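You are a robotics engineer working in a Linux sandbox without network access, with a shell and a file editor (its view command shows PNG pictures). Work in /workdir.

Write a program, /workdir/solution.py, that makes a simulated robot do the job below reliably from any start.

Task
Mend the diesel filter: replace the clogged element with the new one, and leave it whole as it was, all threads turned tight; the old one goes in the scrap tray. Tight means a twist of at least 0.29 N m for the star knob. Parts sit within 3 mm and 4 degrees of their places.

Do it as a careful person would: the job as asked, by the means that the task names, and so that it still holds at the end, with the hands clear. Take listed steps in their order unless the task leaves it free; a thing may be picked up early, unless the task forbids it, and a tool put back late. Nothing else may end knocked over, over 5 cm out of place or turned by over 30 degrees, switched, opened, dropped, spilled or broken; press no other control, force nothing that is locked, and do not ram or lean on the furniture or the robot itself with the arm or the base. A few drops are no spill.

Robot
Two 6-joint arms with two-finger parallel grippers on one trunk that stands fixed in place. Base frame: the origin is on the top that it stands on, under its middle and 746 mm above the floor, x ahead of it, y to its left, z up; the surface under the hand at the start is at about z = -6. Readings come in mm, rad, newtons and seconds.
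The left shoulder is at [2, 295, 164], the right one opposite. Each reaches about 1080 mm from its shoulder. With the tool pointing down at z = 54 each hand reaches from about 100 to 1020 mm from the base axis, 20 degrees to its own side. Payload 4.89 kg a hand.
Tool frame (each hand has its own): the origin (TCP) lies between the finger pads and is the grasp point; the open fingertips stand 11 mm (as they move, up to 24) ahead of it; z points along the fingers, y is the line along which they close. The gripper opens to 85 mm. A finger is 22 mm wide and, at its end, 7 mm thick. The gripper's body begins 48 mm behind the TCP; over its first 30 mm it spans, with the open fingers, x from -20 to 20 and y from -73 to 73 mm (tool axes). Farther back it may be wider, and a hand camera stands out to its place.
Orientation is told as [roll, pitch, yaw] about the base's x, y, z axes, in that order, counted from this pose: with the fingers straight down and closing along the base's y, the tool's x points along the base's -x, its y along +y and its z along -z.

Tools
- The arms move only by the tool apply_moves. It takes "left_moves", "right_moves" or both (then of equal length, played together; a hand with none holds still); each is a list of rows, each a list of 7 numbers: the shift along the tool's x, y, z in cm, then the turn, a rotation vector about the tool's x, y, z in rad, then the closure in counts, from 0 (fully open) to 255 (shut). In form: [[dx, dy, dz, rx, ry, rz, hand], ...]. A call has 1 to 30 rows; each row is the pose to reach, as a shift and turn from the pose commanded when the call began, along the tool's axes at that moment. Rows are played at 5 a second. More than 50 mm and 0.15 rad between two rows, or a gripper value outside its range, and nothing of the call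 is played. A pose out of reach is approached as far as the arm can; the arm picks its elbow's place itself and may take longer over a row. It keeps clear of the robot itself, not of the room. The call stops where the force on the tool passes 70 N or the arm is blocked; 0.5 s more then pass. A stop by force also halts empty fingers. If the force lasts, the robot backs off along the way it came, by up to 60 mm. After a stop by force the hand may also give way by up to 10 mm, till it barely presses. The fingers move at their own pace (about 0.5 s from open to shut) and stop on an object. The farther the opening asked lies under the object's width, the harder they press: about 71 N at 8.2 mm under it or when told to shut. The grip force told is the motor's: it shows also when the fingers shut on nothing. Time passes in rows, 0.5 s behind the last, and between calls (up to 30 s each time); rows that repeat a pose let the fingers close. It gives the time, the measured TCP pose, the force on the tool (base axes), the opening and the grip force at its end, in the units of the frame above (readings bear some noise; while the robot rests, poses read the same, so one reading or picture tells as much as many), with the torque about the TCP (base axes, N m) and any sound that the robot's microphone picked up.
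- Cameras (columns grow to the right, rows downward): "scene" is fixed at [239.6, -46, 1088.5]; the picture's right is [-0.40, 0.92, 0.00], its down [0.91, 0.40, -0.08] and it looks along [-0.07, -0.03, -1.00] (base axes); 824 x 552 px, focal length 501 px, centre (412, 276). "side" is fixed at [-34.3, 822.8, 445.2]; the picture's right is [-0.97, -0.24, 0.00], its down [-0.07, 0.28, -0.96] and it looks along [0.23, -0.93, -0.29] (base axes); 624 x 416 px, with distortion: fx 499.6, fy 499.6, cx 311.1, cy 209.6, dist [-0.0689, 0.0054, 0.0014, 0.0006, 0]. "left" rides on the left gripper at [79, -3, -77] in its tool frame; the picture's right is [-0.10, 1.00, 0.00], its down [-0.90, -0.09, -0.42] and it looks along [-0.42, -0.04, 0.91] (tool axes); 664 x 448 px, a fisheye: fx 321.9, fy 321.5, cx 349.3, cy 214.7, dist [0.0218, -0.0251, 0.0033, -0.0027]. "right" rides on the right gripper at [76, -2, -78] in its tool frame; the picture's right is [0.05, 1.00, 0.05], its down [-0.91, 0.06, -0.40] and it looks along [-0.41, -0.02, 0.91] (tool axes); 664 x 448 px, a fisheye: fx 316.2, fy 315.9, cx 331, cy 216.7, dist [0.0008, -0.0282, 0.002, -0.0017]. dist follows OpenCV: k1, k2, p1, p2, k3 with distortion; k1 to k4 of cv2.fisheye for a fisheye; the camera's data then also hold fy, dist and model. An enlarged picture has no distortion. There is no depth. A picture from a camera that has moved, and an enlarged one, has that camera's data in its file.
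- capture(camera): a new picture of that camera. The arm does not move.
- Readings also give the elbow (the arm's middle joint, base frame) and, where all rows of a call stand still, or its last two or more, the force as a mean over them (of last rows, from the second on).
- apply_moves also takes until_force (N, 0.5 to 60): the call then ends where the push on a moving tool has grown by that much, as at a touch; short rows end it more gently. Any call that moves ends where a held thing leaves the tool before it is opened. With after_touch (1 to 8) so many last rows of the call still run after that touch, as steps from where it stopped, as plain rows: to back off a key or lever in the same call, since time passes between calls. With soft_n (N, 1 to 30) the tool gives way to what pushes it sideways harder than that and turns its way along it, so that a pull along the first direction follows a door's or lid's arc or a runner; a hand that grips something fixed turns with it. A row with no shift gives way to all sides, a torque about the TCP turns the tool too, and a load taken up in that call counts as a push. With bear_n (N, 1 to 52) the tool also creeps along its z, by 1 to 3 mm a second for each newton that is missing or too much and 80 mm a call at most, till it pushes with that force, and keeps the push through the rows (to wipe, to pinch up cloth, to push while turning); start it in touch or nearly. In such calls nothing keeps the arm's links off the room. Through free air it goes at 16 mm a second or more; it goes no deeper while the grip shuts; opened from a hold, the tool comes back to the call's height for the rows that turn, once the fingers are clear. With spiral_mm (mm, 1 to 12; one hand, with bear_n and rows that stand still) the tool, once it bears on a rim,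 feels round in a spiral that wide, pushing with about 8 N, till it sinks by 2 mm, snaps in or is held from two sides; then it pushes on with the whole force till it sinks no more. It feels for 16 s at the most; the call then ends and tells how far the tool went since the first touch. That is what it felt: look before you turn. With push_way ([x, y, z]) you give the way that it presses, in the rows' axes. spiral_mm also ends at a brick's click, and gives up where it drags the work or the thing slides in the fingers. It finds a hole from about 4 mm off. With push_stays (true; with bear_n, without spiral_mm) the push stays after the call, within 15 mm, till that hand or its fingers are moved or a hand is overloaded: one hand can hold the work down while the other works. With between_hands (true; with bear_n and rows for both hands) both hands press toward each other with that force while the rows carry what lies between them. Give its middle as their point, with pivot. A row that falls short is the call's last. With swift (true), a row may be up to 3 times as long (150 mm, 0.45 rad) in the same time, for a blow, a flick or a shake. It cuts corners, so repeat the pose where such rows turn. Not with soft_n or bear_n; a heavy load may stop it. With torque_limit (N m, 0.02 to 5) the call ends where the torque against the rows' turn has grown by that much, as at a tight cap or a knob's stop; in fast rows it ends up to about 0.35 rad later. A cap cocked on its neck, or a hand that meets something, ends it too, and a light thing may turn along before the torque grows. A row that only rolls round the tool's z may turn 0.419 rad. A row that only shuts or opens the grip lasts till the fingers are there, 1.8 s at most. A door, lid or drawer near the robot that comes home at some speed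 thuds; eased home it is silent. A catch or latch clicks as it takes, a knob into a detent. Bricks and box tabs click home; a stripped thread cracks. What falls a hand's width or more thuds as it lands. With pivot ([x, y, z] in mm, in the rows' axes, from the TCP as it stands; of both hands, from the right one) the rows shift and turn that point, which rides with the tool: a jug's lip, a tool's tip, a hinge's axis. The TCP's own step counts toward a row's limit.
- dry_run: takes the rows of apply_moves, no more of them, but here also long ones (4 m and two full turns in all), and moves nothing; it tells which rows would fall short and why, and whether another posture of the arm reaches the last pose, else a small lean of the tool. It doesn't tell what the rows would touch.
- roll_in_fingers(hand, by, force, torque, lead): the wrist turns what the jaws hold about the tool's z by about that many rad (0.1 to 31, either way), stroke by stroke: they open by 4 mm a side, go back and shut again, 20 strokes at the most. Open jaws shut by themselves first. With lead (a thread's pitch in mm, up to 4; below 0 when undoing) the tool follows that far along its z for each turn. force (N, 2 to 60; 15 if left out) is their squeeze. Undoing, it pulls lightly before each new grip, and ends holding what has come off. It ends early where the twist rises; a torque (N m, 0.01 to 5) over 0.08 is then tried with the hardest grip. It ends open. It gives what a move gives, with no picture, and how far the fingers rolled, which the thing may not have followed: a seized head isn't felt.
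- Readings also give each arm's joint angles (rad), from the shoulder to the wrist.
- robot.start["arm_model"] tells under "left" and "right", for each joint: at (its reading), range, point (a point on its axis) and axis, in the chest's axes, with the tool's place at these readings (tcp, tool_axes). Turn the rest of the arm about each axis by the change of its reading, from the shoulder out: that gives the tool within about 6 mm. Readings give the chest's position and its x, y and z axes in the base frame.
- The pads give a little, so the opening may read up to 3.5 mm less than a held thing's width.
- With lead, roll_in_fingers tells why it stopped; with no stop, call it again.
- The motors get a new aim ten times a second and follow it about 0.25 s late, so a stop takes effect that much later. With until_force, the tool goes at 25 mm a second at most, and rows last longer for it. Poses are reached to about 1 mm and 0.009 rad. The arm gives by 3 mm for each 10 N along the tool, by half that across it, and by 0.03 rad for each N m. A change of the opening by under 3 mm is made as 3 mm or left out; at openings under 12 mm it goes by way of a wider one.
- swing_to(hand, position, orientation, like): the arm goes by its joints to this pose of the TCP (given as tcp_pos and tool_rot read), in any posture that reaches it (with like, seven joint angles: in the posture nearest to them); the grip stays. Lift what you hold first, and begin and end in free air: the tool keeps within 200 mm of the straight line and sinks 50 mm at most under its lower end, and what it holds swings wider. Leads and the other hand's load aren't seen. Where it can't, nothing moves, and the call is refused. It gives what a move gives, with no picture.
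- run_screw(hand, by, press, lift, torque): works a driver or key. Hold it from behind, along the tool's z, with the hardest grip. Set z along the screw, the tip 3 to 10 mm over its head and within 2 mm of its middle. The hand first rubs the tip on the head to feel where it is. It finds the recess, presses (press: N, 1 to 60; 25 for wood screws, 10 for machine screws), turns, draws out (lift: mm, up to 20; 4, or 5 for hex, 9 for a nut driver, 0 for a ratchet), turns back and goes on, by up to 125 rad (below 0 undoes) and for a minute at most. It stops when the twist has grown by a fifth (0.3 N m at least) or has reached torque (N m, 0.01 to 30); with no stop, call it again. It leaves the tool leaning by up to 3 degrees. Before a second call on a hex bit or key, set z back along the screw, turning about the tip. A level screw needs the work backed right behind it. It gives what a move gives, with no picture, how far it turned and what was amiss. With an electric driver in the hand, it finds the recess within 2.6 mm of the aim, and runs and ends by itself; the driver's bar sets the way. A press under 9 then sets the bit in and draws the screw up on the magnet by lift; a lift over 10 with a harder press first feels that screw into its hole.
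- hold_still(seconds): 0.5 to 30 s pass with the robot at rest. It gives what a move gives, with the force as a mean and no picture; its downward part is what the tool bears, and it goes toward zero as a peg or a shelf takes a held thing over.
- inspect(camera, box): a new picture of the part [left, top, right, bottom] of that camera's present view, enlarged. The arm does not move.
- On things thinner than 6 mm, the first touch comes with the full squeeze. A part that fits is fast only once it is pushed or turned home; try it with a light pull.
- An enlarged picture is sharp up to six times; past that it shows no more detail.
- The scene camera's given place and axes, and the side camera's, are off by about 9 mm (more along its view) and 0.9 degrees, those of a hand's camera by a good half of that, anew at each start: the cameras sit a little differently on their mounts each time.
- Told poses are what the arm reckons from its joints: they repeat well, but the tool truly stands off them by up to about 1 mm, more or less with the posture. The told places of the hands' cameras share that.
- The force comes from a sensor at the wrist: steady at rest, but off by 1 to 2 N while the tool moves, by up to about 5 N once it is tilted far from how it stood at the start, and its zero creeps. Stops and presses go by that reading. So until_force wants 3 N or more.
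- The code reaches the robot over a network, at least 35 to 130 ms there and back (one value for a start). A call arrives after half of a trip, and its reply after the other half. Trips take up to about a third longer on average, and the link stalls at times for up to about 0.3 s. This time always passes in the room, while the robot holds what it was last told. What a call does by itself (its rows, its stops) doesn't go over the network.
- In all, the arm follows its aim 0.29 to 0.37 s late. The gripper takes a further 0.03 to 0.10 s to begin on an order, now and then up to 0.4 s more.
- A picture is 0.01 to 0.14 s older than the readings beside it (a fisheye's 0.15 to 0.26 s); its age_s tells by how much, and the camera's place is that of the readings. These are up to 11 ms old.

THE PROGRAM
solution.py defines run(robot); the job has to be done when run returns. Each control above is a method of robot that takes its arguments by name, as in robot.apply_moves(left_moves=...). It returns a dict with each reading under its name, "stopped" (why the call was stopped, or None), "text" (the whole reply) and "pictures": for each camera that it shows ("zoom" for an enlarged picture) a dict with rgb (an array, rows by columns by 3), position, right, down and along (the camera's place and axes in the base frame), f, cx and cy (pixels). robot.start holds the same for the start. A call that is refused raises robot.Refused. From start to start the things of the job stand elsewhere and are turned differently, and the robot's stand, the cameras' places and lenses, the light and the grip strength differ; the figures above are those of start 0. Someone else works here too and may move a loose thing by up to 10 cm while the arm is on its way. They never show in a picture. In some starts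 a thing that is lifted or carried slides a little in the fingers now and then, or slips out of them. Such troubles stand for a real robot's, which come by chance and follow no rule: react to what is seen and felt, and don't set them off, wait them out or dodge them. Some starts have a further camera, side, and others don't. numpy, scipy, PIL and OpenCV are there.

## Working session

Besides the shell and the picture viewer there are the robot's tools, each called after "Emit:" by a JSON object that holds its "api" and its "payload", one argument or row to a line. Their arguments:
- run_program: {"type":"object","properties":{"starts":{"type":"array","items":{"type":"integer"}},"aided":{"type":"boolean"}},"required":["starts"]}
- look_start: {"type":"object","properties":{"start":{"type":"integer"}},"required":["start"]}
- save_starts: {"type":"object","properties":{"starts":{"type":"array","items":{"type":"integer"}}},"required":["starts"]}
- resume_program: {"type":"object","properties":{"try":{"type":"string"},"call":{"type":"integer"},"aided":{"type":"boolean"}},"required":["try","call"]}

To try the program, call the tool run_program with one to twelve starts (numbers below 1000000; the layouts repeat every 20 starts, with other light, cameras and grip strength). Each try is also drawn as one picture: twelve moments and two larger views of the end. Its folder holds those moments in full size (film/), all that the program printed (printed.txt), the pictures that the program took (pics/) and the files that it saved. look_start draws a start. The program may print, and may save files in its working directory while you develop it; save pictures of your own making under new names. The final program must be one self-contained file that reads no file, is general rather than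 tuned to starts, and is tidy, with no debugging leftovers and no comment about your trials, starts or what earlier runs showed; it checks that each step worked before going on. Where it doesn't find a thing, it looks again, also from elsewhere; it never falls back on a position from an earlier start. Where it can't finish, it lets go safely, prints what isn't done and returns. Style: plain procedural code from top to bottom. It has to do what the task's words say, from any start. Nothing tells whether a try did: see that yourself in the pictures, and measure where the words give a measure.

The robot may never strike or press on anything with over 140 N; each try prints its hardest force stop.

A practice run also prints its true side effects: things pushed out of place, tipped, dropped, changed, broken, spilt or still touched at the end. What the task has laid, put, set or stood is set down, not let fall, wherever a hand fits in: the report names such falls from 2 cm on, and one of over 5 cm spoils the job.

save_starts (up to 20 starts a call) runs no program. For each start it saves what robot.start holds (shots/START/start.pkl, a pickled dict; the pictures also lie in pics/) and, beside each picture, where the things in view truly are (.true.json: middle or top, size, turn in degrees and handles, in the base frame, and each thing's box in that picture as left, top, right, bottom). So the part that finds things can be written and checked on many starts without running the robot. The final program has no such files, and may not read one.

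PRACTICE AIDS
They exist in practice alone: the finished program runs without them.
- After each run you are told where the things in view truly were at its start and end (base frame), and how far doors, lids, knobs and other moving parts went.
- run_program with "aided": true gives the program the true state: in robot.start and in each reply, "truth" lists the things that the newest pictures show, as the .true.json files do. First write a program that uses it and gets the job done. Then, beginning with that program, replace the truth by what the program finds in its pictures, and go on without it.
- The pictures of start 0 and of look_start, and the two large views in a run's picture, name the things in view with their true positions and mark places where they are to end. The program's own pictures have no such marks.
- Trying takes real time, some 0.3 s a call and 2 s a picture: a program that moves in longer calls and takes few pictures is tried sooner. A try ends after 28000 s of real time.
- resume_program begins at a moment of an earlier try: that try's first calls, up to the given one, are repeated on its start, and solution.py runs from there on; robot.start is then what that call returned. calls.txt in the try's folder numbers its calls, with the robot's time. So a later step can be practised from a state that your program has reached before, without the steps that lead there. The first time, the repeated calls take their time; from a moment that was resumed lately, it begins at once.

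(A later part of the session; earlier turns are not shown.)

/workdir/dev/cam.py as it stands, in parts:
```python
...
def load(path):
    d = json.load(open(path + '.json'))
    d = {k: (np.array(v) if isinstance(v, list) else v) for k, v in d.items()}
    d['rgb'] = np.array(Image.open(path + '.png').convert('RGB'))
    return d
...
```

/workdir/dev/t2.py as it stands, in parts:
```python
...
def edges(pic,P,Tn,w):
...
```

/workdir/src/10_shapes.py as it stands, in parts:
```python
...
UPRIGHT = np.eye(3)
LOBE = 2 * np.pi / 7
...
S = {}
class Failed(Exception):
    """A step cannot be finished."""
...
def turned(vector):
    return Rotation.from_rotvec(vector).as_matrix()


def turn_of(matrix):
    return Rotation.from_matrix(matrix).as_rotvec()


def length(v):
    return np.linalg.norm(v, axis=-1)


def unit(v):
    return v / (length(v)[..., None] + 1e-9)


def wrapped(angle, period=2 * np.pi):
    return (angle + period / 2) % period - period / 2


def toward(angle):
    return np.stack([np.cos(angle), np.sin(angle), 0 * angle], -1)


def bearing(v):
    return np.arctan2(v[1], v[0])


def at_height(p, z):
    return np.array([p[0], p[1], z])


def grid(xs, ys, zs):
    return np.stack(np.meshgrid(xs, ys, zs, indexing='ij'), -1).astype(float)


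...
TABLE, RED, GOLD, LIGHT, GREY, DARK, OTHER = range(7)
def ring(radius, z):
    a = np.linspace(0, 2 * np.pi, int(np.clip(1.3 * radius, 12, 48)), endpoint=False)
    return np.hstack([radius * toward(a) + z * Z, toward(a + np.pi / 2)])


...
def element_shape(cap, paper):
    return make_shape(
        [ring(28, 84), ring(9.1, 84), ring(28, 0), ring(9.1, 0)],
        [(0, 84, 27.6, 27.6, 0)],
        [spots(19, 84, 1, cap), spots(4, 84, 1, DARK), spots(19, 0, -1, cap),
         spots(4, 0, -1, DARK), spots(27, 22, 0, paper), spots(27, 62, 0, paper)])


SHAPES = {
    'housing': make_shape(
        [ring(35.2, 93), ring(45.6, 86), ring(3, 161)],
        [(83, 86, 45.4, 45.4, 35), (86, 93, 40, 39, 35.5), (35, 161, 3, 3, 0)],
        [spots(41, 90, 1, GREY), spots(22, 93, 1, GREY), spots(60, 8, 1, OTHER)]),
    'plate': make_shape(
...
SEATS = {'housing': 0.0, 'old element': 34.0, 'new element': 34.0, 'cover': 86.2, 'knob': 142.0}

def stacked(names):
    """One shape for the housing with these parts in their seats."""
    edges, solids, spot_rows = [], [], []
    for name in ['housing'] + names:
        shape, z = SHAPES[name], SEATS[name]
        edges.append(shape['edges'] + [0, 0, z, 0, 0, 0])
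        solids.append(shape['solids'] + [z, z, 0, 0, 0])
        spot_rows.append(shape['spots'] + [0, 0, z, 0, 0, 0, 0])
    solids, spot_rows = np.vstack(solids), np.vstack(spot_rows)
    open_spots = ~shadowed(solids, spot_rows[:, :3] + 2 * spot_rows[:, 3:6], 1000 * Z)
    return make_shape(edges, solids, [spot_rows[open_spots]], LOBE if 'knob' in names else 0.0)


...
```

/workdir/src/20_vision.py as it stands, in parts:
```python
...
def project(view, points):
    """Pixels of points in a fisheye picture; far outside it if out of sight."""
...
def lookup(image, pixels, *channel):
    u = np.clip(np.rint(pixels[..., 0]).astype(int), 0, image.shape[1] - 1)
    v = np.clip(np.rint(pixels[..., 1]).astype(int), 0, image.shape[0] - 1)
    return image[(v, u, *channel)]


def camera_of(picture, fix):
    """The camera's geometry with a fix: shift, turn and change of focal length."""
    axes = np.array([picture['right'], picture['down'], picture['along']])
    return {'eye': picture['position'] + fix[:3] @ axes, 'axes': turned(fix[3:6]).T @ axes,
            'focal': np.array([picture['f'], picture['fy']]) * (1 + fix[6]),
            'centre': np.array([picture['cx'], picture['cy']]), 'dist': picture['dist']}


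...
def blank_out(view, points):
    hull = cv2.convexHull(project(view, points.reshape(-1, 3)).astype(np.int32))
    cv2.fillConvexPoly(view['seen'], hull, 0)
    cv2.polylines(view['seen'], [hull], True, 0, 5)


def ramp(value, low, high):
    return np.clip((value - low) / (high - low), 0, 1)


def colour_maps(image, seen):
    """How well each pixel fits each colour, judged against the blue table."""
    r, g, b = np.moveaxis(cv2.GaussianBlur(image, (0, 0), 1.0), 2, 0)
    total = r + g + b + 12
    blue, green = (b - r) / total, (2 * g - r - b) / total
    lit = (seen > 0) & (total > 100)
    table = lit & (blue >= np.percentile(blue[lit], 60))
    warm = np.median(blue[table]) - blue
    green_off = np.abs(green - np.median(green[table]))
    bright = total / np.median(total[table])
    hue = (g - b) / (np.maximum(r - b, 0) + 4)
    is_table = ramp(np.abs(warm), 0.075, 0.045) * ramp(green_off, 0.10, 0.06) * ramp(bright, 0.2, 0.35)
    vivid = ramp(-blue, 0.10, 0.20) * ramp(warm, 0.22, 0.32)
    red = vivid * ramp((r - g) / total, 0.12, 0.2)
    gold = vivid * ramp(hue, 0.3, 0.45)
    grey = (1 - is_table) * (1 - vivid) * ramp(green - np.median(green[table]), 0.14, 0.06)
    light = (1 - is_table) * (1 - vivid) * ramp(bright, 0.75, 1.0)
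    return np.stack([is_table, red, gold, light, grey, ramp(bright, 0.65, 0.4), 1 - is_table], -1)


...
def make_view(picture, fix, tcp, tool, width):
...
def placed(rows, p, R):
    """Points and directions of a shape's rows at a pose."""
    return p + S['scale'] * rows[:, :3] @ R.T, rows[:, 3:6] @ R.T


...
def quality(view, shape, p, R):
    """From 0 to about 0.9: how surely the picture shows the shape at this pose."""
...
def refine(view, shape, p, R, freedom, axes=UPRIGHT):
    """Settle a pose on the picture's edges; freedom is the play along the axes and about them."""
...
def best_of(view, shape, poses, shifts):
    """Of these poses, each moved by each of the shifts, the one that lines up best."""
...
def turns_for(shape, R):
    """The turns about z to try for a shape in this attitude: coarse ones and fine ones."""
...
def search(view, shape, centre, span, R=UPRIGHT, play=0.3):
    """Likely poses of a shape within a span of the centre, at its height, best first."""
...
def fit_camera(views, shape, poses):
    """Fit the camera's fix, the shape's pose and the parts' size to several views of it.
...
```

View /workdir/dev/a.png

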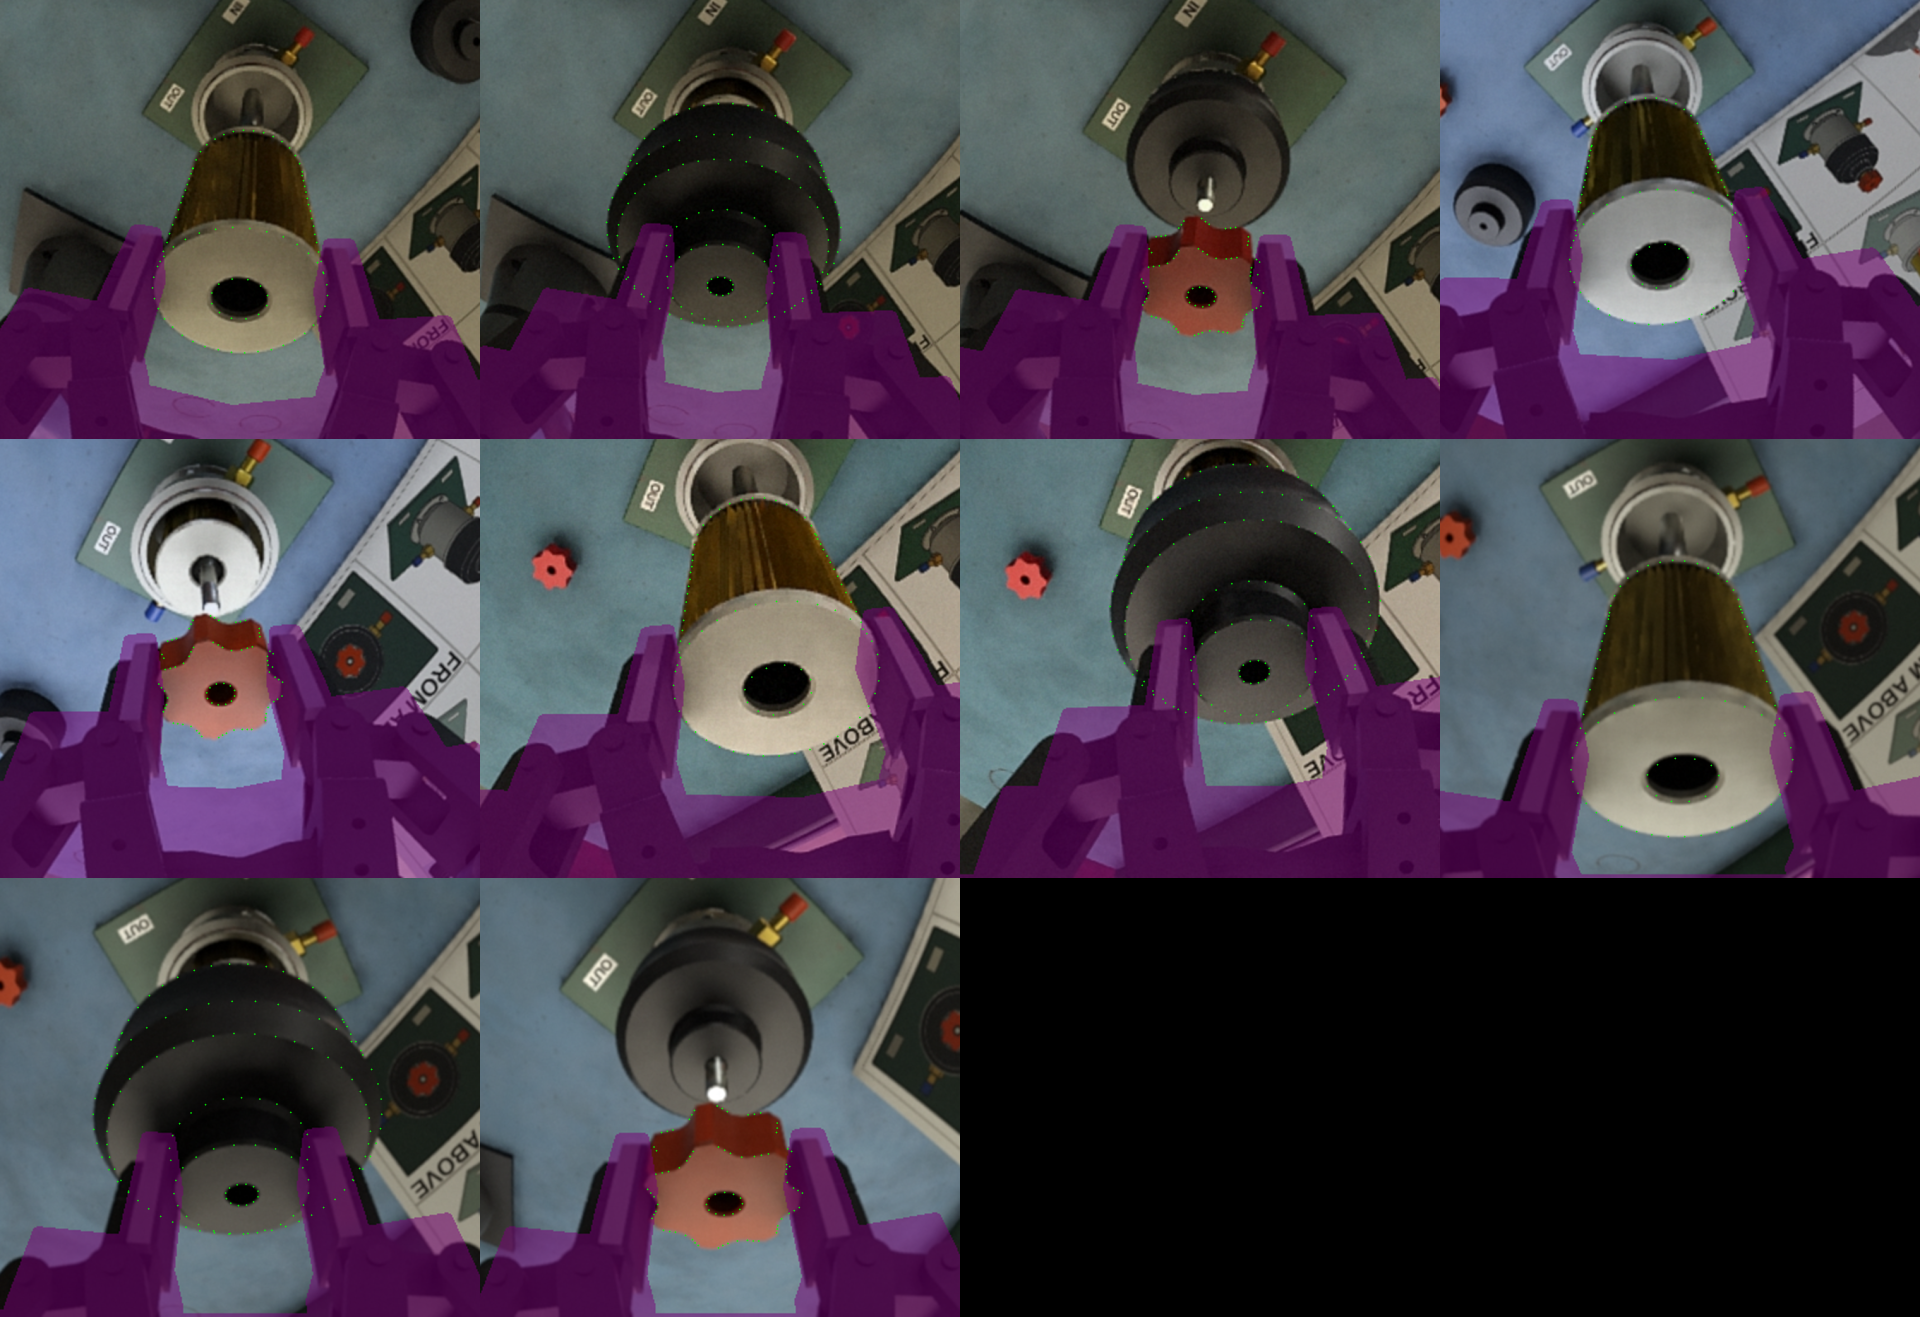

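```bash
cd /workdir; python3 - <<'EOF'
p='src/10_shapes.py'; s=open(p).read()
s=s.replace("""        [ring(28, 84), ring(9.1, 84), ring(28, 0), ring(9.1, 0)],
        [(0, 84, 27.6, 27.6, 0)],""","""        [ring(radius, z) for radius in (28, 9.1) for z in (0, 2.5, 81.5, 84)],
        [(0, 84, 27.6, 27.6, 9.2)],""")
s=s.replace('''def stacked(names):
    """One shape for the housing with these parts in their seats."""''','''def stacked(names, knob_edges=False):
    """One shape for the housing with these parts in their seats."""''')
s=s.replace('''        edges.append(shape['edges'] + [0, 0, z, 0, 0, 0])
''','''        if name != 'knob' or knob_edges:
            edges.append(shape['edges'] + [0, 0, z, 0, 0, 0])
''')
s=s.replace("LOBE if 'knob' in names else 0.0","LOBE if knob_edges else 0.0")
open(p,'w').write(s)
p='src/20_vision.py'; s=open(p).read()
s=s.replace("red = vivid * ramp((r - g) / total, 0.12, 0.2)","red = ramp(warm, 0.18, 0.26) * ramp((r - g) / total, 0.06, 0.11)")
open(p,'w').write(s)
EOF
cat > src/30_motion.py <<'EOF'
# ---------------------------------------------------------------- moving

DOWN = np.diag([-1.0, 1.0, -1.0])
STILL = np.zeros(6)


def reading(name):
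    return S['reply'][S['hand'] + '_' + name]


def hand_pose():
    tool = Rotation.from_euler('xyz', reading('tool_rot')).as_matrix() @ DOWN
    return np.array(reading('tcp_pos'), float), tool


def held_pose():
    tcp, tool = hand_pose()
    p, R = S['in hand']
    return tcp + tool @ p, tool @ R


def pointing_down(yaw):
    return turned(yaw * Z) @ DOWN


def yaw_of(tool):
    A = tool @ DOWN
    return np.arctan2(A[1, 0] - A[0, 1], A[0, 0] + A[1, 1])


def heading(p):
    """The hand's yaw over a place when its wrist is in the middle of its range."""
    d = p - S['bases'][S['hand']]
    sideways = 136 if S['hand'] == 'left' else -136
    return bearing(d) + np.arcsin(sideways / max(length(d[:2]), 150))


def play(rows, **options):
    """Play rows of shift and turn at the present opening; tell why they stopped, if they did."""
    closure = int(np.clip(3 * (85 - S['opening']), 0, 255))
    moves = [row + [closure] for row in (np.array(rows) / [10, 10, 10, 1, 1, 1]).tolist()]
    S['reply'] = S['robot'].apply_moves(**{S['hand'] + '_moves': moves}, **options)
    if S['held'] and reading('width') < S['held width'] - 4:
        S['held'] = None
        raise Slipped
    return S['reply']['stopped']


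def set_opening(opening):
    S['opening'] = opening
    play([STILL])


def path(start, end, step):
    """Poses from one pose to another, round the arm's base and within the wrist's range."""
    base, ends = S['bases'][S['hand']], []
    for p, tool in (start, end):
        middle = heading(p - 240 * tool[:, 2])
        yaw = middle + wrapped(yaw_of(tool) - middle)
        lean = turn_of(tool @ pointing_down(yaw).T)
        ends.append(np.array([length((p - base)[:2]), bearing(p - base), p[2], yaw, *lean]))
    change = ends[1] - ends[0]
    way = length(change[:3] * [1, max(ends[0][0], ends[1][0]), 1])
    count = int(max(way / step, (abs(change[3]) + length(change[4:])) / 0.13)) + 1
    return [(at_height(base + e[0] * toward(e[1]), e[2]), turned(e[4:]) @ pointing_down(e[3]))
            for e in np.linspace(*ends, count + 1)[1:]]


def reach(p, tool, step=40, **options):
    """Move toward a pose; tell why the hand stopped on the way, if it did."""
    for _ in range(12):
        tcp, axes = hand_pose()
        poses = path((tcp, axes), (p, tool), step)
        rows = [np.append((q - tcp) @ axes, turn_of(axes.T @ A)) for q, A in poses[:23]]
        stopped = play(rows + rows[-1:], **options)
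        if stopped or len(rows) == len(poses):
            return stopped
    return 'out of reach'


def go(p, tool, **options):
    """Move to a pose through free air."""
    stopped = reach(p, tool, **options)
    tcp, axes = hand_pose()
    if stopped or length(tcp - p) > 6 or length(turn_of(axes.T @ tool)) > 0.05:
        raise Failed(f'the hand did not get to {p.round()}: {stopped or "out of reach"}')


def align(p, tool):
    """Make a short move and take out what error is left."""
    for _ in range(3):
        tcp, axes = hand_pose()
        if length(tcp - p) < 0.5 and length(turn_of(axes.T @ tool)) < 0.01:
            return
        go(p, tool)


def clear_height():
    """The height of the TCP at which the hand and its load pass over the filter."""
    hanging = length(S['in hand'][0]) if S['held'] else 0
    return S['table'] + 175 * S['scale'] + 15 + max(hanging, 24)


def rise():
    tcp, tool = hand_pose()
    if tcp[2] < clear_height() - 3:
        go(at_height(tcp, clear_height()), tool, step=20)


def travel(p, tool):
    """Rise, cross over and come down to a pose, feeling for anything in the way."""
    rise()
    go(at_height(p, max(p[2], clear_height())), tool)
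    if p[2] < clear_height():
        go(p, tool, until_force=8)


def roll(angle):
    """Turn the open hand about its own axis."""
    play(np.linspace(STILL, np.append([0, 0, 0], angle * Z), int(abs(angle) / 0.4) + 2)[1:])


def park():
    """Swing the arm outward and back, out of the other arm's way."""
    tcp, tool = hand_pose()
    go(at_height(tcp, 400), tool)
    aside = at_height(S['bases'][S['hand']] + 500 * toward(2.42 if S['hand'] == 'left' else -2.42), 400)
    go(aside, pointing_down(heading(aside)))


EOF
cat > src/40_finding.py <<'EOF'
# ---------------------------------------------------------------- finding things

SURE = 0.6
CELL = 5
CELLS = grid(np.arange(-200, 750, CELL), np.arange(-650, 650, CELL), [0])[:, :, 0]

# Places to overlook the table from: x, y and the wrist's angle.
LOOKOUTS = [(310, 170, 0.0), (300, -50, 0.0), (260, -230, 0.0),
            (390, -160, 0.9), (200, -150, -0.6), (380, 60, -0.9)]


def look():
    picture = S['robot'].capture(camera=S['hand'])['pictures'][S['hand']]
    return make_view(picture, S['fixes'][S['hand']], *hand_pose(), reading('width'))


def look_out(x, y, wrist):
    p = np.array([x, y, 370.0])
    travel(p, pointing_down(heading(p) + wrist))
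    return look()


def without_load(view):
    """The view with the held part blanked out."""
    view = {**view, 'seen': view['seen'].copy()}
    if S['held']:
        for z0, z1, r0, r1, _ in SHAPES[S['held']]['solids']:
            blank_out(view, placed(np.vstack([ring(r0 + 3, z0), ring(r1 + 3, z1)]), *held_pose())[0])
    return view


def map_room(views):
    """Map how far each cell of the table is from the nearest thing (below 0 inside it)."""
    bare, seen = 0.0, 0.0
    for view in views:
        pixels = project(view, CELLS + S['table'] * Z)
        sure = lookup(view['seen'], pixels) * (unit(view['eye'] - CELLS)[..., 2] > 0.55)
        bare, seen = bare + sure * lookup(view['colours'], pixels, TABLE), seen + sure
    free = cv2.medianBlur((bare > 0.4 + 0.15 * seen).astype(np.uint8), 5)
    for name, (p, _) in S['places'].items():
        free[length((CELLS - p)[..., :2]) < SHAPES[name]['radius'] + 25] = 1
    S['room'] = CELL * (cv2.distanceTransform(free, cv2.DIST_L2, 5)
                        - cv2.distanceTransform(1 - free, cv2.DIST_L2, 5))


def room_at(points, own=None):
    """The distance from places on the table to the nearest thing but the named part."""
    room = lookup(S['room'], (points - CELLS[0, 0])[..., 1::-1] / CELL)
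    things = [(p, SHAPES[name]['radius']) for name, (p, _) in S['places'].items() if name != own]
    for p, radius in things + [(S['housing'], 85), (S['tray'], 85)]:
        room = np.minimum(room, length((points - p)[..., :2]) - radius)
    return room


def roomy_yaw(p, own):
    """The yaw at which the hand and its camera have the most room over a place."""
    outposts = np.array([[0, 45, 0], [0, -45, 0], [0, 75, 0], [0, -75, 0], [65, 0, 0], [100, 0, 0]])

    def merit(wrist):
        room = room_at(p + outposts @ pointing_down(heading(p) + wrist).T, own)
        return np.minimum(room, 30).mean() - 2 * abs(wrist)

    return heading(p) + max(np.linspace(-2.6, 2.6, 27), key=merit)


def free_spot(own, tried):
    """A bare spot near the filter that the arm reaches with ease."""
    distance = length((CELLS - S['bases']['left'])[..., :2])
    merit = (np.minimum(room_at(CELLS, own), 125) - 0.1 * length(CELLS - S['housing'])
             - 0.5 * np.maximum(np.abs(distance - 545) - 195, 0) - np.maximum(170 - CELLS[..., 0], 0))
    for p in tried:
        merit[length(CELLS - p) < 50] -= 100
    return at_height(CELLS.reshape(-1, 3)[merit.argmax()], S['table'])


def see_tray(view):
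    """Note where the view shows the scrap tray; tell whether it does."""
    pixels = project(view, CELLS + (S['table'] + 30) * Z)
    vivid = lookup(view['colours'], pixels)[..., [RED, GOLD]].max(-1) * lookup(view['seen'], pixels)
    patches, _ = cv2.findContours(cv2.medianBlur((vivid > 0.5).astype(np.uint8), 3),
                                  cv2.RETR_EXTERNAL, cv2.CHAIN_APPROX_SIMPLE)
    for patch in sorted(patches, key=cv2.contourArea, reverse=True):
        (v, u), sides, _ = cv2.minAreaRect(patch)
        middle = CELLS[0, 0] + [CELL * u, CELL * v, S['table'] + 4]
        if (105 < CELL * min(sides) and CELL * max(sides) < 230 and middle[0] > 50
                and cv2.contourArea(patch) > 0.5 * sides[0] * sides[1]):
            S['tray'] = middle
            return True
    return False


def see_filter(view, stack):
    """Note where the view shows the housing with these parts on it; tell whether it does."""
    for span in (12, 130):
        found = search(without_load(view), stacked(stack), S['housing'], span, play=0)
        if found and found[0][0] > SURE:
            S['housing'] = found[0][1]
            return True
    return False


def see_knob_on_stud(view):
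    """The knob's pose on the stud, or None if the view does not show it there."""
    shape = SHAPES['knob']
    poses = [(seat_of('knob'), turned(angle * Z)) for angle in turns_for(shape, UPRIGHT)[1]]
    p, R = best_of(view, shape, poses, np.arange(-3, 12, 0.5)[:, None] * Z)
    p, R = refine(view, shape, p, R, [0, 0, 2, 0, 0, 0.2])
    loosely = refine(view, shape, p, R, [1, 1, 1, 0.03, 0.03, 0.1])
    return (p, R) if quality(view, shape, *loosely) > 0.5 else None


def see_plate_turn(view):
    """The yaw of the housing's foot plate, up to half turns."""
    poses = [(S['housing'], turned(angle * Z)) for angle in np.arange(0, np.pi, 0.02)]
    return bearing(best_of(view, SHAPES['plate'], poses, np.arange(-2, 3)[:, None] * Z)[1][:, 0])


def see_loose(view, name, centre, span):
    """Note where the view shows a loose part near a place; tell whether it does."""
    found = search(view, SHAPES[name], at_height(centre, S['table']), span)
    if found and found[0][0] > SURE:
        S['places'][name] = found[0][1:]
        return True
    return False


def see_held(view):
    """Note how the held part sits in the fingers; tell whether the view shows it."""
    shape, (tcp, tool), (p, R) = SHAPES[S['held']], hand_pose(), held_pose()
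    pads = tcp + 12 * tool[:, 2]
    fits = []
    for span, leans in ((2, [0.0]), (14, np.linspace(-0.4, 0.4, 17))):
        offsets = np.arange(-span, span + 0.1, 0.66)
        swings = [turned(lean * tool[:, 1]) for lean in leans]
        pose = best_of(view, shape, [(pads + A @ (p - pads), A @ R) for A in swings],
                       grid(offsets, [-0.7, 0, 0.7], offsets).reshape(-1, 3) @ tool.T)
        pose = refine(view, shape, *pose, [3, 0.5, 3, 0.005, 0.03, 0.03], tool)
        fits.append((quality(view, shape, *pose), *pose))
        if fits[-1][0] > 0.72:
            break
    score, p, R = max(fits, key=lambda fit: fit[0])
    if score > 0.5:
        S['in hand'] = (p - tcp) @ tool, tool.T @ R
    return score > 0.5


def seat_of(name):
    return S['housing'] + SEATS[name] * S['scale'] * Z


def look_down_on(p, yaw):
    """Look at a place from just beyond it, where neither fingers nor load hide it."""
    tool = pointing_down(yaw)
    travel(at_height(p - 50 * tool[:, 0], clear_height() + 10), tool)
    return look()


def find_filter(*stacks):
    """Look at the filter, note which of these stacks of parts is on it and give the view."""
    for wrist in (0.0, 0.8, -0.8, 1.6):
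        view = look_down_on(S['housing'], heading(S['housing']) + wrist)
        for stack in stacks:
            if see_filter(view, stack) and ('knob' not in stack or see_knob_on_stud(view)):
                S['stack'] = stack
                return view
    raise Failed('the filter is not seen as it should be')


def find_tray():
    """Look at the tray from above till it is seen twice in the same place."""
    for lookout in LOOKOUTS:
        before = S['tray']
        if not see_tray(without_load(look_down_on(before, heading(before)))):
            see_tray(without_load(look_out(*lookout)))
        elif length(S['tray'] - before) < 20:
            return
    raise Failed('the scrap tray is not found')


def find_loose(name):
    """Look for a loose part from over its last place, then from elsewhere."""
    if name in S['places']:
        p = S['places'][name][0]
        travel(at_height(p, clear_height()), pointing_down(roomy_yaw(p, name)))
        if see_loose(look(), name, p, 140):
            return
    for lookout in LOOKOUTS:
        if see_loose(look_out(*lookout), name, hand_pose()[0], 380):
            return
    raise Failed(f'the {name} is not found')


def calibrate(shape, view, pose):
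    """Circle over a shape that one view shows, fit the camera to it and give the views and its place."""
    views, poses, (p, R), scale = [view], [pose], pose, S['scale']
    top = p + shape['height'] * scale * Z
    ray = top - view['eye']
    top = view['eye'] + ray * (S['table'] + shape['height'] * scale - view['eye'][2]) / ray[2]
    for wrist, lean, aim in ((0.0, (0, 0, 0), (0, 0, 130)), (1.2, (0, 0.25, 0), (0, 0, 75)),
                             (1.2, (-0.25, 0, 0), (0, 0, 55)), (0.3, (0, 0, 0), (20, 60, 50)),
                             (-0.3, (0, 0, 0), (20, -60, 50)), (-1.2, (0.25, 0, 0), (0, 0, 55)),
                             (-1.2, (0, -0.25, 0), (0, 0, 55)), (0.0, (0, 0, 0), (0, 0, 35))):
        tool = pointing_down(heading(top) + wrist) @ turned(lean)
        go(top - tool @ aim, tool)
        view = look()
        found = search(view, shape, top - shape['height'] * S['scale'] * Z, 40, R, play=9)
        if found and found[0][0] > 0.5:
            views.append(view)
            poses.append(found[0][1:])
            fix, p, R, scale = fit_camera(views, shape, poses)
            top = p + shape['height'] * scale * Z
    if len(views) < 6:
        raise Failed('the filter is not seen from enough sides')
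    S['fixes'][S['hand']], S['scale'] = fix, scale
    views = [{**view, **camera_of(view['picture'], fix)} for view in views]
    if min(quality(view, shape, p, R) for view in views[1:]) < 0.45:
        raise Failed('the views of the filter do not agree')
    return views, p


def survey():
    """Find the filter, the tray and the new element, and map the bare table."""
    shape, views, sightings = stacked(S['stack'], knob_edges=True), [], []
    for lookout in LOOKOUTS:
        views.append(look_out(*lookout))
        found = search(views[-1], shape, at_height(hand_pose()[0], S['table']), 330, play=9)
        sightings += [(f[0], views[-1], f[1:]) for f in found if f[0] > 0.55]
        if sightings and len(views) >= 3:
            break
    else:
        raise Failed('the filter is not found')
    close_views, S['housing'] = calibrate(shape, *max(sightings, key=lambda s: s[0])[1:])
    S['table'], S['plate turn'] = S['housing'][2], see_plate_turn(close_views[1])
    views = [{**view, **camera_of(view['picture'], S['fixes']['left'])} for view in views]
    if not (any(see_tray(view) for view in views + close_views)
            or any(see_tray(look_out(*lookout)) for lookout in LOOKOUTS[::-1])):
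        raise Failed('the scrap tray is not found')
    if not any(see_loose(view, 'new element', view['eye'], 400) for view in views[::-1]):
        find_loose('new element')
    map_room(views + close_views[1:])


EOF
cat > src/50_handling.py <<'EOF'
# ---------------------------------------------------------------- handling parts

# How each part is taken: the TCP's height over its top, its width there,
# the opening to come down with and how far under its width to shut.
GRIPS = {'knob': (6, 39.4, 64, 40), 'cover': (10, 35, 64, 40),
         'old element': (2, 55.5, 85, 8), 'new element': (2, 55.5, 85, 8)}


def grasp_pose(name, p, R, yaw):
    """The hand's pose to grip a standing part at about this yaw."""
    tcp = p + (SHAPES[name]['height'] * S['scale'] + GRIPS[name][0]) * Z
    if name == 'knob':
        # One lobe bears on one pad and two on the other.
        lobe = bearing(R[:, 0])
        yaw += wrapped(lobe - np.pi / 2 - yaw, LOBE / 2)
        tcp = tcp + 0.6 * np.cos(7 * (yaw + np.pi / 2 - lobe)) * toward(yaw + np.pi / 2)
    return tcp, pointing_down(yaw)


def shut_on(name, p, R):
    """Shut the fingers on a part at this pose and check that they have it."""
    _, width, opening, squeeze = GRIPS[name]
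    set_opening(width * S['scale'] - squeeze)
    if abs(reading('width') - width * S['scale']) > 4:
        play([STILL] * 3)
    if abs(reading('width') - width * S['scale']) > 4:
        set_opening(opening)
        raise Failed(f'the fingers did not close on the {name}')
    tcp, tool = hand_pose()
    S['held'], S['held width'] = name, reading('width')
    S['in hand'] = (p - tcp) @ tool * [1, 0, 1], tool.T @ R


def let_go():
    name, S['held'] = S['held'], None
    set_opening(GRIPS[name][2])
    if reading('width') < S['opening'] - 5:
        play([STILL] * 3)


def pick_up(name):
    """Grip a loose part, once it is seen to stand between the fingers."""
    for _ in range(6):
        find_loose(name)
        S['opening'] = GRIPS[name][2]
        p, R = S['places'][name]
        tcp, tool = grasp_pose(name, p, R, roomy_yaw(p, name))
        travel(tcp + 35 * Z, tool)
        if not see_loose(look(), name, p, 140) or length(S['places'][name][0] - p) > 8:
            continue
        p, R = S['places'][name]
        tcp, tool = grasp_pose(name, p, R, yaw_of(tool))
        align(tcp + 30 * Z, tool)
        go(tcp, tool, until_force=6)
        if see_loose(look(), name, p, 140) and length(S['places'][name][0] - p) < 4:
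            shut_on(name, *S['places'][name])
            return
    raise Failed(f'the {name} does not stay in place')


def grip_seated(name):
    """Grip the uppermost part of the filter."""
    S['opening'] = GRIPS[name][2]
    find_filter(S['stack'])
    tcp, tool = grasp_pose(name, seat_of(name), UPRIGHT, heading(S['housing']))
    align(at_height(tcp, clear_height()), tool)
    go(tcp, tool, until_force=6)
    align(tcp, tool)
    shut_on(name, seat_of(name), UPRIGHT)


def lift_off():
    """Draw the held part straight up off the stud."""
    tcp, tool = hand_pose()
    go(at_height(tcp, clear_height()), tool, until_force=10)
    S['stack'] = [name for name in S['stack'] if name != S['held']]


def holding_at(place, yaw):
    """The hand's pose at about this yaw that stands the held part upright on a place."""
    p, R = S['in hand']
    axis = pointing_down(yaw) @ R[:, 2]
    tool = turned(unit(np.cross(axis, Z)) * np.arccos(min(axis[2], 1))) @ pointing_down(yaw)
    return place - tool @ p, tool


def lower_onto(place, yaw):
    """Lower the held part till it bears; tell whether it does so at the place's height."""
    tcp, tool = holding_at(place, yaw)
    touched = reach(tcp + 14 * Z, tool, until_force=5) or reach(tcp - 8 * Z, tool, step=2, until_force=4)
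    if touched and abs(held_pose()[0][2] - place[2]) > 3:
        see_held(look())
    return bool(touched) and -6 < held_pose()[0][2] - place[2] < 3.5


def set_down(place):
    """Stand the held part on a place and let it go; tell whether there was ground for it."""
    name = S['held']
    yaw = roomy_yaw(place, name)
    travel(*holding_at(place + 45 * Z, yaw))
    see_held(look())
    align(*holding_at(place + 40 * Z, yaw))
    if not lower_onto(place, yaw):
        return False
    S['places'][name] = held_pose()
    let_go()
    rise()
    return True


def lay_aside():
    tried = []
    for _ in range(4):
        tried.append(free_spot(S['held'], tried))
        if set_down(tried[-1]):
            return
    raise Failed('there is no bare spot for the ' + S['held'])


def scrap():
    """Stand the held part in the scrap tray and see that the tray is round it."""
    name = S['held']
    find_tray()
    if not set_down(S['tray']):
        raise Failed(f'the {name} does not reach the floor of the tray')
    find_tray()
    if length(S['tray'] - S['places'][name][0]) > 50:
        raise Failed(f'the {name} is not in the tray')


def mount():
    """Put the held part over the stud into its seat."""
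    name = S['held']
    for nudge in ((0, 0), (0, 0), (1.3, 0), (-1.3, 0), (0, 1.3), (0, -1.3)):
        see_held(find_filter(S['stack']))
        yaw = heading(S['housing'])
        place = seat_of(name) + pointing_down(yaw)[:, :2] @ nudge
        entry = at_height(place, S['table'] + 161 * S['scale'] + 12)
        go(*holding_at(entry + 8 * Z, yaw))
        see_held(look())
        align(*holding_at(entry, yaw))
        if lower_onto(place, yaw):
            break
        lift_off()
    else:
        raise Failed(f'the {name} does not go into its seat')
    S['stack'] = S['stack'] + [name]
    if name == 'knob':
        twist(2.0, 3, torque_limit=0.2)
    let_go()
    find_filter(S['stack'])


# ---------------------------------------------------------------- the knob's thread

STROKE = 4.4
TIGHT = 0.43


def grip_knob(wrist):
    """Grip the knob on its stud with the wrist at about this angle; give the view before."""
    S['opening'] = GRIPS['knob'][2]
    tcp, tool = hand_pose()
    pose = None
    if length(tcp - seat_of('knob')) < 45:
        roll(wrapped(yaw_of(tool) - heading(tcp)) - wrist)
        view = look()
        pose = see_filter(view, S['stack']) and see_knob_on_stud(view)
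    if not pose or length((pose[0] - tcp)[:2]) > 6:
        view = find_filter(S['stack'])
        pose = see_knob_on_stud(view)
        travel(*grasp_pose('knob', *pose, heading(pose[0]) + wrist))
    align(*grasp_pose('knob', *pose, heading(pose[0]) + wrist))
    shut_on('knob', *pose)
    return view


def turn_knob(angle, **options):
    """Turn the held knob about the stud; above 0 tightens."""
    tcp, tool = hand_pose()
    rows = np.linspace(STILL, np.append([0, 0, 0], -angle * Z @ tool), int(abs(angle) / 0.149) + 2)[1:]
    return play(rows, pivot=((at_height(S['housing'], tcp[2]) - tcp) @ tool).tolist(), **options)


def twist(angle, press, **options):
    """Turn the knob while pressing on it, which keeps the housing from turning along."""
    play([STILL] * 4, bear_n=press)
    stopped = turn_knob(angle, bear_n=press, **options)
    play([STILL] * 5, bear_n=1)
    return stopped


def firm_press():
    """As hard a press as the present grip bears without sliding."""
    return float(np.clip(0.55 * reading('grip_force'), 18, 30))


def unscrew():
    """Undo the knob stroke by stroke, till a light pull lifts it."""
    for stroke in range(14):
        grip_knob(-STROKE / 2)
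        twist(-STROKE, firm_press() if stroke == 0 else 8)
        tcp, tool = hand_pose()
        if not reach(tcp + 6 * Z, tool, step=1.5, until_force=4):
            return
        let_go()
    raise Failed('the knob does not come off its thread')


def screw_down():
    """Run the knob down its thread till it meets the cover."""
    for _ in range(14):
        grip_knob(STROKE / 2)
        gap = held_pose()[0][2] - seat_of('knob')[2]
        stopped = twist(STROKE, firm_press() if gap < 2.5 else 8, torque_limit=0.15)
        let_go()
        if stopped and gap < 3:
            return
    raise Failed('the knob does not run down to the cover')


def tighten():
    """Turn the seated knob in small steps till the wrist feels it tight."""
    screw_down()
    grip_knob(0.0)
    zero, press, twists = reading('wrist_torque')[2], firm_press(), [0.0]
    play([STILL] * 4, bear_n=press)
    for _ in range(14):
        turn_knob(0.04, bear_n=press)
        twists = [reading('wrist_torque')[2] - zero]
        while len(twists) < 3 and twists[0] > TIGHT - 0.1:
            play([STILL], bear_n=press)
            twists.append(reading('wrist_torque')[2] - zero)
        if np.median(twists) > TIGHT:
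            break
    play([STILL] * 5, bear_n=1)
    let_go()
    knob, _ = see_knob_on_stud(find_filter(S['stack']))
    if np.median(twists) < 0.33 or knob[2] - seat_of('knob')[2] > 3:
        raise Failed('the knob does not come tight on the cover')


# ---------------------------------------------------------------- the job

def take(name):
    """Get a part into the hand and lift it, from the filter or from the table."""
    if name in S['stack']:
        if S['held']:
            let_go()
        if name == 'knob':
            unscrew()
        else:
            grip_seated(name)
        lift_off()
    elif not S['held']:
        pick_up(name)
    S['places'].pop(name, None)
    rise()


def move_part(name, put):
    """Take a part and put it away, trying again after a slip or a miss."""
    trouble = None
    for _ in range(5):
        try:
            take(name)
            put()
            return
        except Slipped:
            trouble = Failed(f'the {name} keeps slipping out of the fingers')
            S['places'][name] = hand_pose()[0], UPRIGHT
            set_opening(GRIPS[name][2])
            look()
            others = [other for other in S['stack'] if other != name]
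            find_filter(others + [name], others)
        except Failed as failure:
            trouble = failure
        if put is mount and name in S['stack']:
            find_filter(S['stack'])
            return
    raise trouble


def get_ready():
    S['hand'] = 'right'
    park()
    S['hand'] = 'left'
    try:
        survey()
    except Failed:
        survey()


def stand_clear():
    """Set down what is held, and lift the hand away."""
    try:
        if S['held'] in S['stack']:
            let_go()
        elif S['held']:
            lay_aside()
        rise()
    except (Failed, Slipped, S['robot'].Refused) as trouble:
        print('The hand could not get clear:', trouble)


def run(robot):
    start = robot.start
    S.update(robot=robot, reply=start, opening=85, held=None, scale=1.0, table=-6.0, places={},
             stack=['old element', 'cover', 'knob'], fixes={'left': np.zeros(7), 'right': np.zeros(7)},
             bases={hand: np.add(start['chest position'], start['arm_model'][hand]['point'][0])
                    for hand in ('left', 'right')})
    steps = [('finding the parts', get_ready),
             ('taking off the knob', move_part, 'knob', lay_aside),
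             ('taking off the cover', move_part, 'cover', lay_aside),
             ('scrapping the clogged element', move_part, 'old element', scrap),
             ('fitting the new element', move_part, 'new element', mount),
             ('fitting the cover', move_part, 'cover', mount),
             ('fitting the knob', move_part, 'knob', mount),
             ('tightening the knob', tighten)]
    for k, (_, step, *arguments) in enumerate(steps):
        try:
            step(*arguments)
        except (Failed, Slipped, robot.Refused) as trouble:
            print(f'Stopped: {trouble}. Not done:', ', '.join(rest[0] for rest in steps[k:]))
            break
    else:
        print('The element is replaced and the knob is tight.')
    stand_clear()
EOF
cat > dev/tail.py <<'EOF'


# ======== development wrapper
import sys, pickle, traceback, time, copy, glob, os
np.set_printoptions(precision=2, suppress=True, linewidth=250)
_N = {'housing': 'diesel filter housing', 'old element': 'clogged element', 'new element': 'element', 'cover': 'filter cover', 'knob': 'star knob', 'tray': 'scrap tray'}
_D = {'depth': 0, 'log': [], 'truth': {}, 'n': 0, 'now': {}}
def _say(*a):
    print('%3d %5.0f' % (_D['n'], S['reply']['time_s'] if 'reply' in S else 0), ' ' * _D['depth'], *a, file=_D['out'])
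def _true(name):
    t = _D['now'].get(_N[name])
    return np.array([*t['centre'][:2], t['foot_top_z'][0]]) if t else np.full(3, np.nan)
class _Robot:
    def __init__(self, robot, replay):
        self.robot, self.Refused, self.replay = robot, robot.Refused, replay
        self.start = self.note('start', {}, replay[0]['reply'] if replay else robot.start)
    def note(self, kind, kw, r):
        r = dict(r); light = dict(r)
        light['pictures'] = {k: {a: b for a, b in v.items() if a != 'rgb'} for k, v in r.get('pictures', {}).items()}
        e = {'kind': kind, 'reply': light, 'n': _D['n'], 'label': [f.name for f in traceback.extract_stack() if f.name in _TRACED]}
        if kind == 'capture':
            _D['now'] = {t['name']: t for t in r.get('truth') or []}
            e.update(S=copy.deepcopy({k: v for k, v in S.items() if k not in ('robot', 'room')}), truth=_D['now'], camera=kw['camera'])
        elif kind != 'start':
            h = S['hand']; o = {k: v for k, v in kw.items() if 'moves' not in k and k != 'pivot'}
            more = ' | '.join(l for l in r['text'].split('\n') if not l.startswith(('left_', 'right_', 'chest', 'time_s', 'truth')))
            _say('.', len(kw.get(h + '_moves', [])), o or '', r[h + '_tcp_pos'], r[h + '_tool_rot'], 'F', r[h + '_force'], 'Tz', r[h + '_wrist_torque'][2], 'w', r[h + '_width'], r[h + '_grip_force'], more[:260])
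        _D['log'].append(e); r.pop('truth', None)
        return r
    def __getattr__(self, kind):
        def f(**kw):
            _D['n'] += 1
            if _D['n'] < len(self.replay):
                e = self.replay[_D['n']]; assert e['kind'] == kind, ('replay differs', _D['n']); r = e['reply']
                if kind == 'capture':
                    r['pictures'][kw['camera']]['rgb'] = cv2.imread(e['file'])[..., ::-1].copy()
            else:
                r = getattr(self.robot, kind)(**kw)
            return self.note(kind, kw, r)
        return f
def _detail(name, a, r):
    if name == 'see_filter': return a[1], r, S['housing'], 'err', S['housing'] - _true('housing')
    if name == 'see_loose': return a[1], r, *((S['places'][a[1]][0], S['places'][a[1]][1][:, 2], 'err', S['places'][a[1]][0] - _true(a[1])) if r else (_D['now'].get(_N[a[1]]),))
    if name == 'see_held': return S['held'], r, S['in hand'][0], 'lean', np.degrees(S['in hand'][1][:2, 2]), 'err', (held_pose()[0] - _true(S['held'])) @ hand_pose()[1], _D['now'].get(_N[S['held']], {}).get('tilt')
    if name == 'see_tray': return r, r and S['tray'] - _true('tray')
    if name == 'see_knob_on_stud': return (r and 'gap %.1f' % (r[0][2] - seat_of('knob')[2]), 'true', _true('knob')[2], 'plate', _D['now'].get(_N['housing'], {}).get('yaw'), 'knob', _D['now'].get(_N['knob'], {}).get('yaw'))
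    if name == 'search': return [round(float(f[0]), 2) for f in r],
    if name == 'fit_camera': return r[0][:3], np.degrees(r[0][3:6]), 'f %.4f' % r[0][6], r[1], 'err', r[1] - _true('housing'), 'scale %.4f' % r[3], 'rel %.4f' % (r[3] * 169 / _D['now'].get(_N['housing'], {'size': [np.nan]})['size'][0])
    if name == 'lower_onto': return r, 'gap %.1f' % (held_pose()[0][2] - a[0][2])
    if name in ('free_spot', 'see_plate_turn'): return r,
_RESULT = 'see_filter see_loose see_held see_tray see_knob_on_stud search fit_camera lower_onto free_spot see_plate_turn'.split()
_TRACED = _RESULT + 'survey calibrate move_part take pick_up grip_seated lift_off set_down lay_aside scrap mount grip_knob unscrew screw_down tighten find_filter find_tray find_loose stand_clear stand_up turn_over park'.split()
def _wrap(name, f):
    def g(*a, **k):
        if name not in _RESULT: _say('>', name, *[x for x in a if isinstance(x, (str, float))])
        _D['depth'] += 1
        try:
            r = f(*a, **k)
        except BaseException as e:
            if not getattr(e, 'told', 0): _say('!!', name, repr(e)); print(_D['n'], '!!', name, repr(e)[:200]); e.told = 1
            raise
        finally:
            _D['depth'] -= 1
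        if name in _RESULT: _say('=', name, *_detail(name, a, r))
        return r
    return g
for _name in _TRACED:
    if _name in globals(): globals()[_name] = _wrap(_name, globals()[_name])
def _recorded(run):
    log = pickle.load(open(f'/workdir/runs/{run}/log.pkl', 'rb'))
    fs = sorted((f for f in glob.glob(f'/workdir/runs/{run}/pics/*.png') if '/000_' not in f), key=lambda f: int(f.split('/')[-1].split('_')[0]))
    caps = [e for e in log if e['kind'] == 'capture']
    for e, f in zip(caps[::-1], fs[::-1]): e['file'] = f
    return log
_run = run
def run(robot):
    _D['out'] = open('out.txt', 'w', buffering=1)
    t = time.process_time()
    try:
        _run(_Robot(robot, _recorded(_REPLAY[0])[:_REPLAY[1] + 1] if _REPLAY else []))
    finally:
        pickle.dump(_D['log'], open('log.pkl', 'wb'))
        if 'room' in S: np.save('room.npy', S['room'])
        print('calls', _D['n'], 'cpu %.0f' % (time.process_time() - t))
EOF
cat > dev/build.sh <<'EOF'
#!/bin/bash
# build.sh final | dev [run call] ; EXTRA=file adds an experiment
cd /workdir
cat src/*.py > solution.py
if [ "$1" = dev ]; then
  [ -n "$EXTRA" ] && cat $EXTRA >> solution.py
  cat dev/tail.py >> solution.py
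  if [ -n "$2" ]; then echo "_REPLAY = ('$2', $3)" >> solution.py; else echo "_REPLAY = None" >> solution.py; fi
fi
python3 -c "import ast;ast.parse(open('solution.py').read())" && wc -l solution.py
EOF
chmod +x dev/build.sh; dev/build.sh dev; python3 -c "import solution"; python3 -m pyflakes solution.py 2>&1 | head
```

```text
1248 solution.py
python3.13: No module named pyflakes
```

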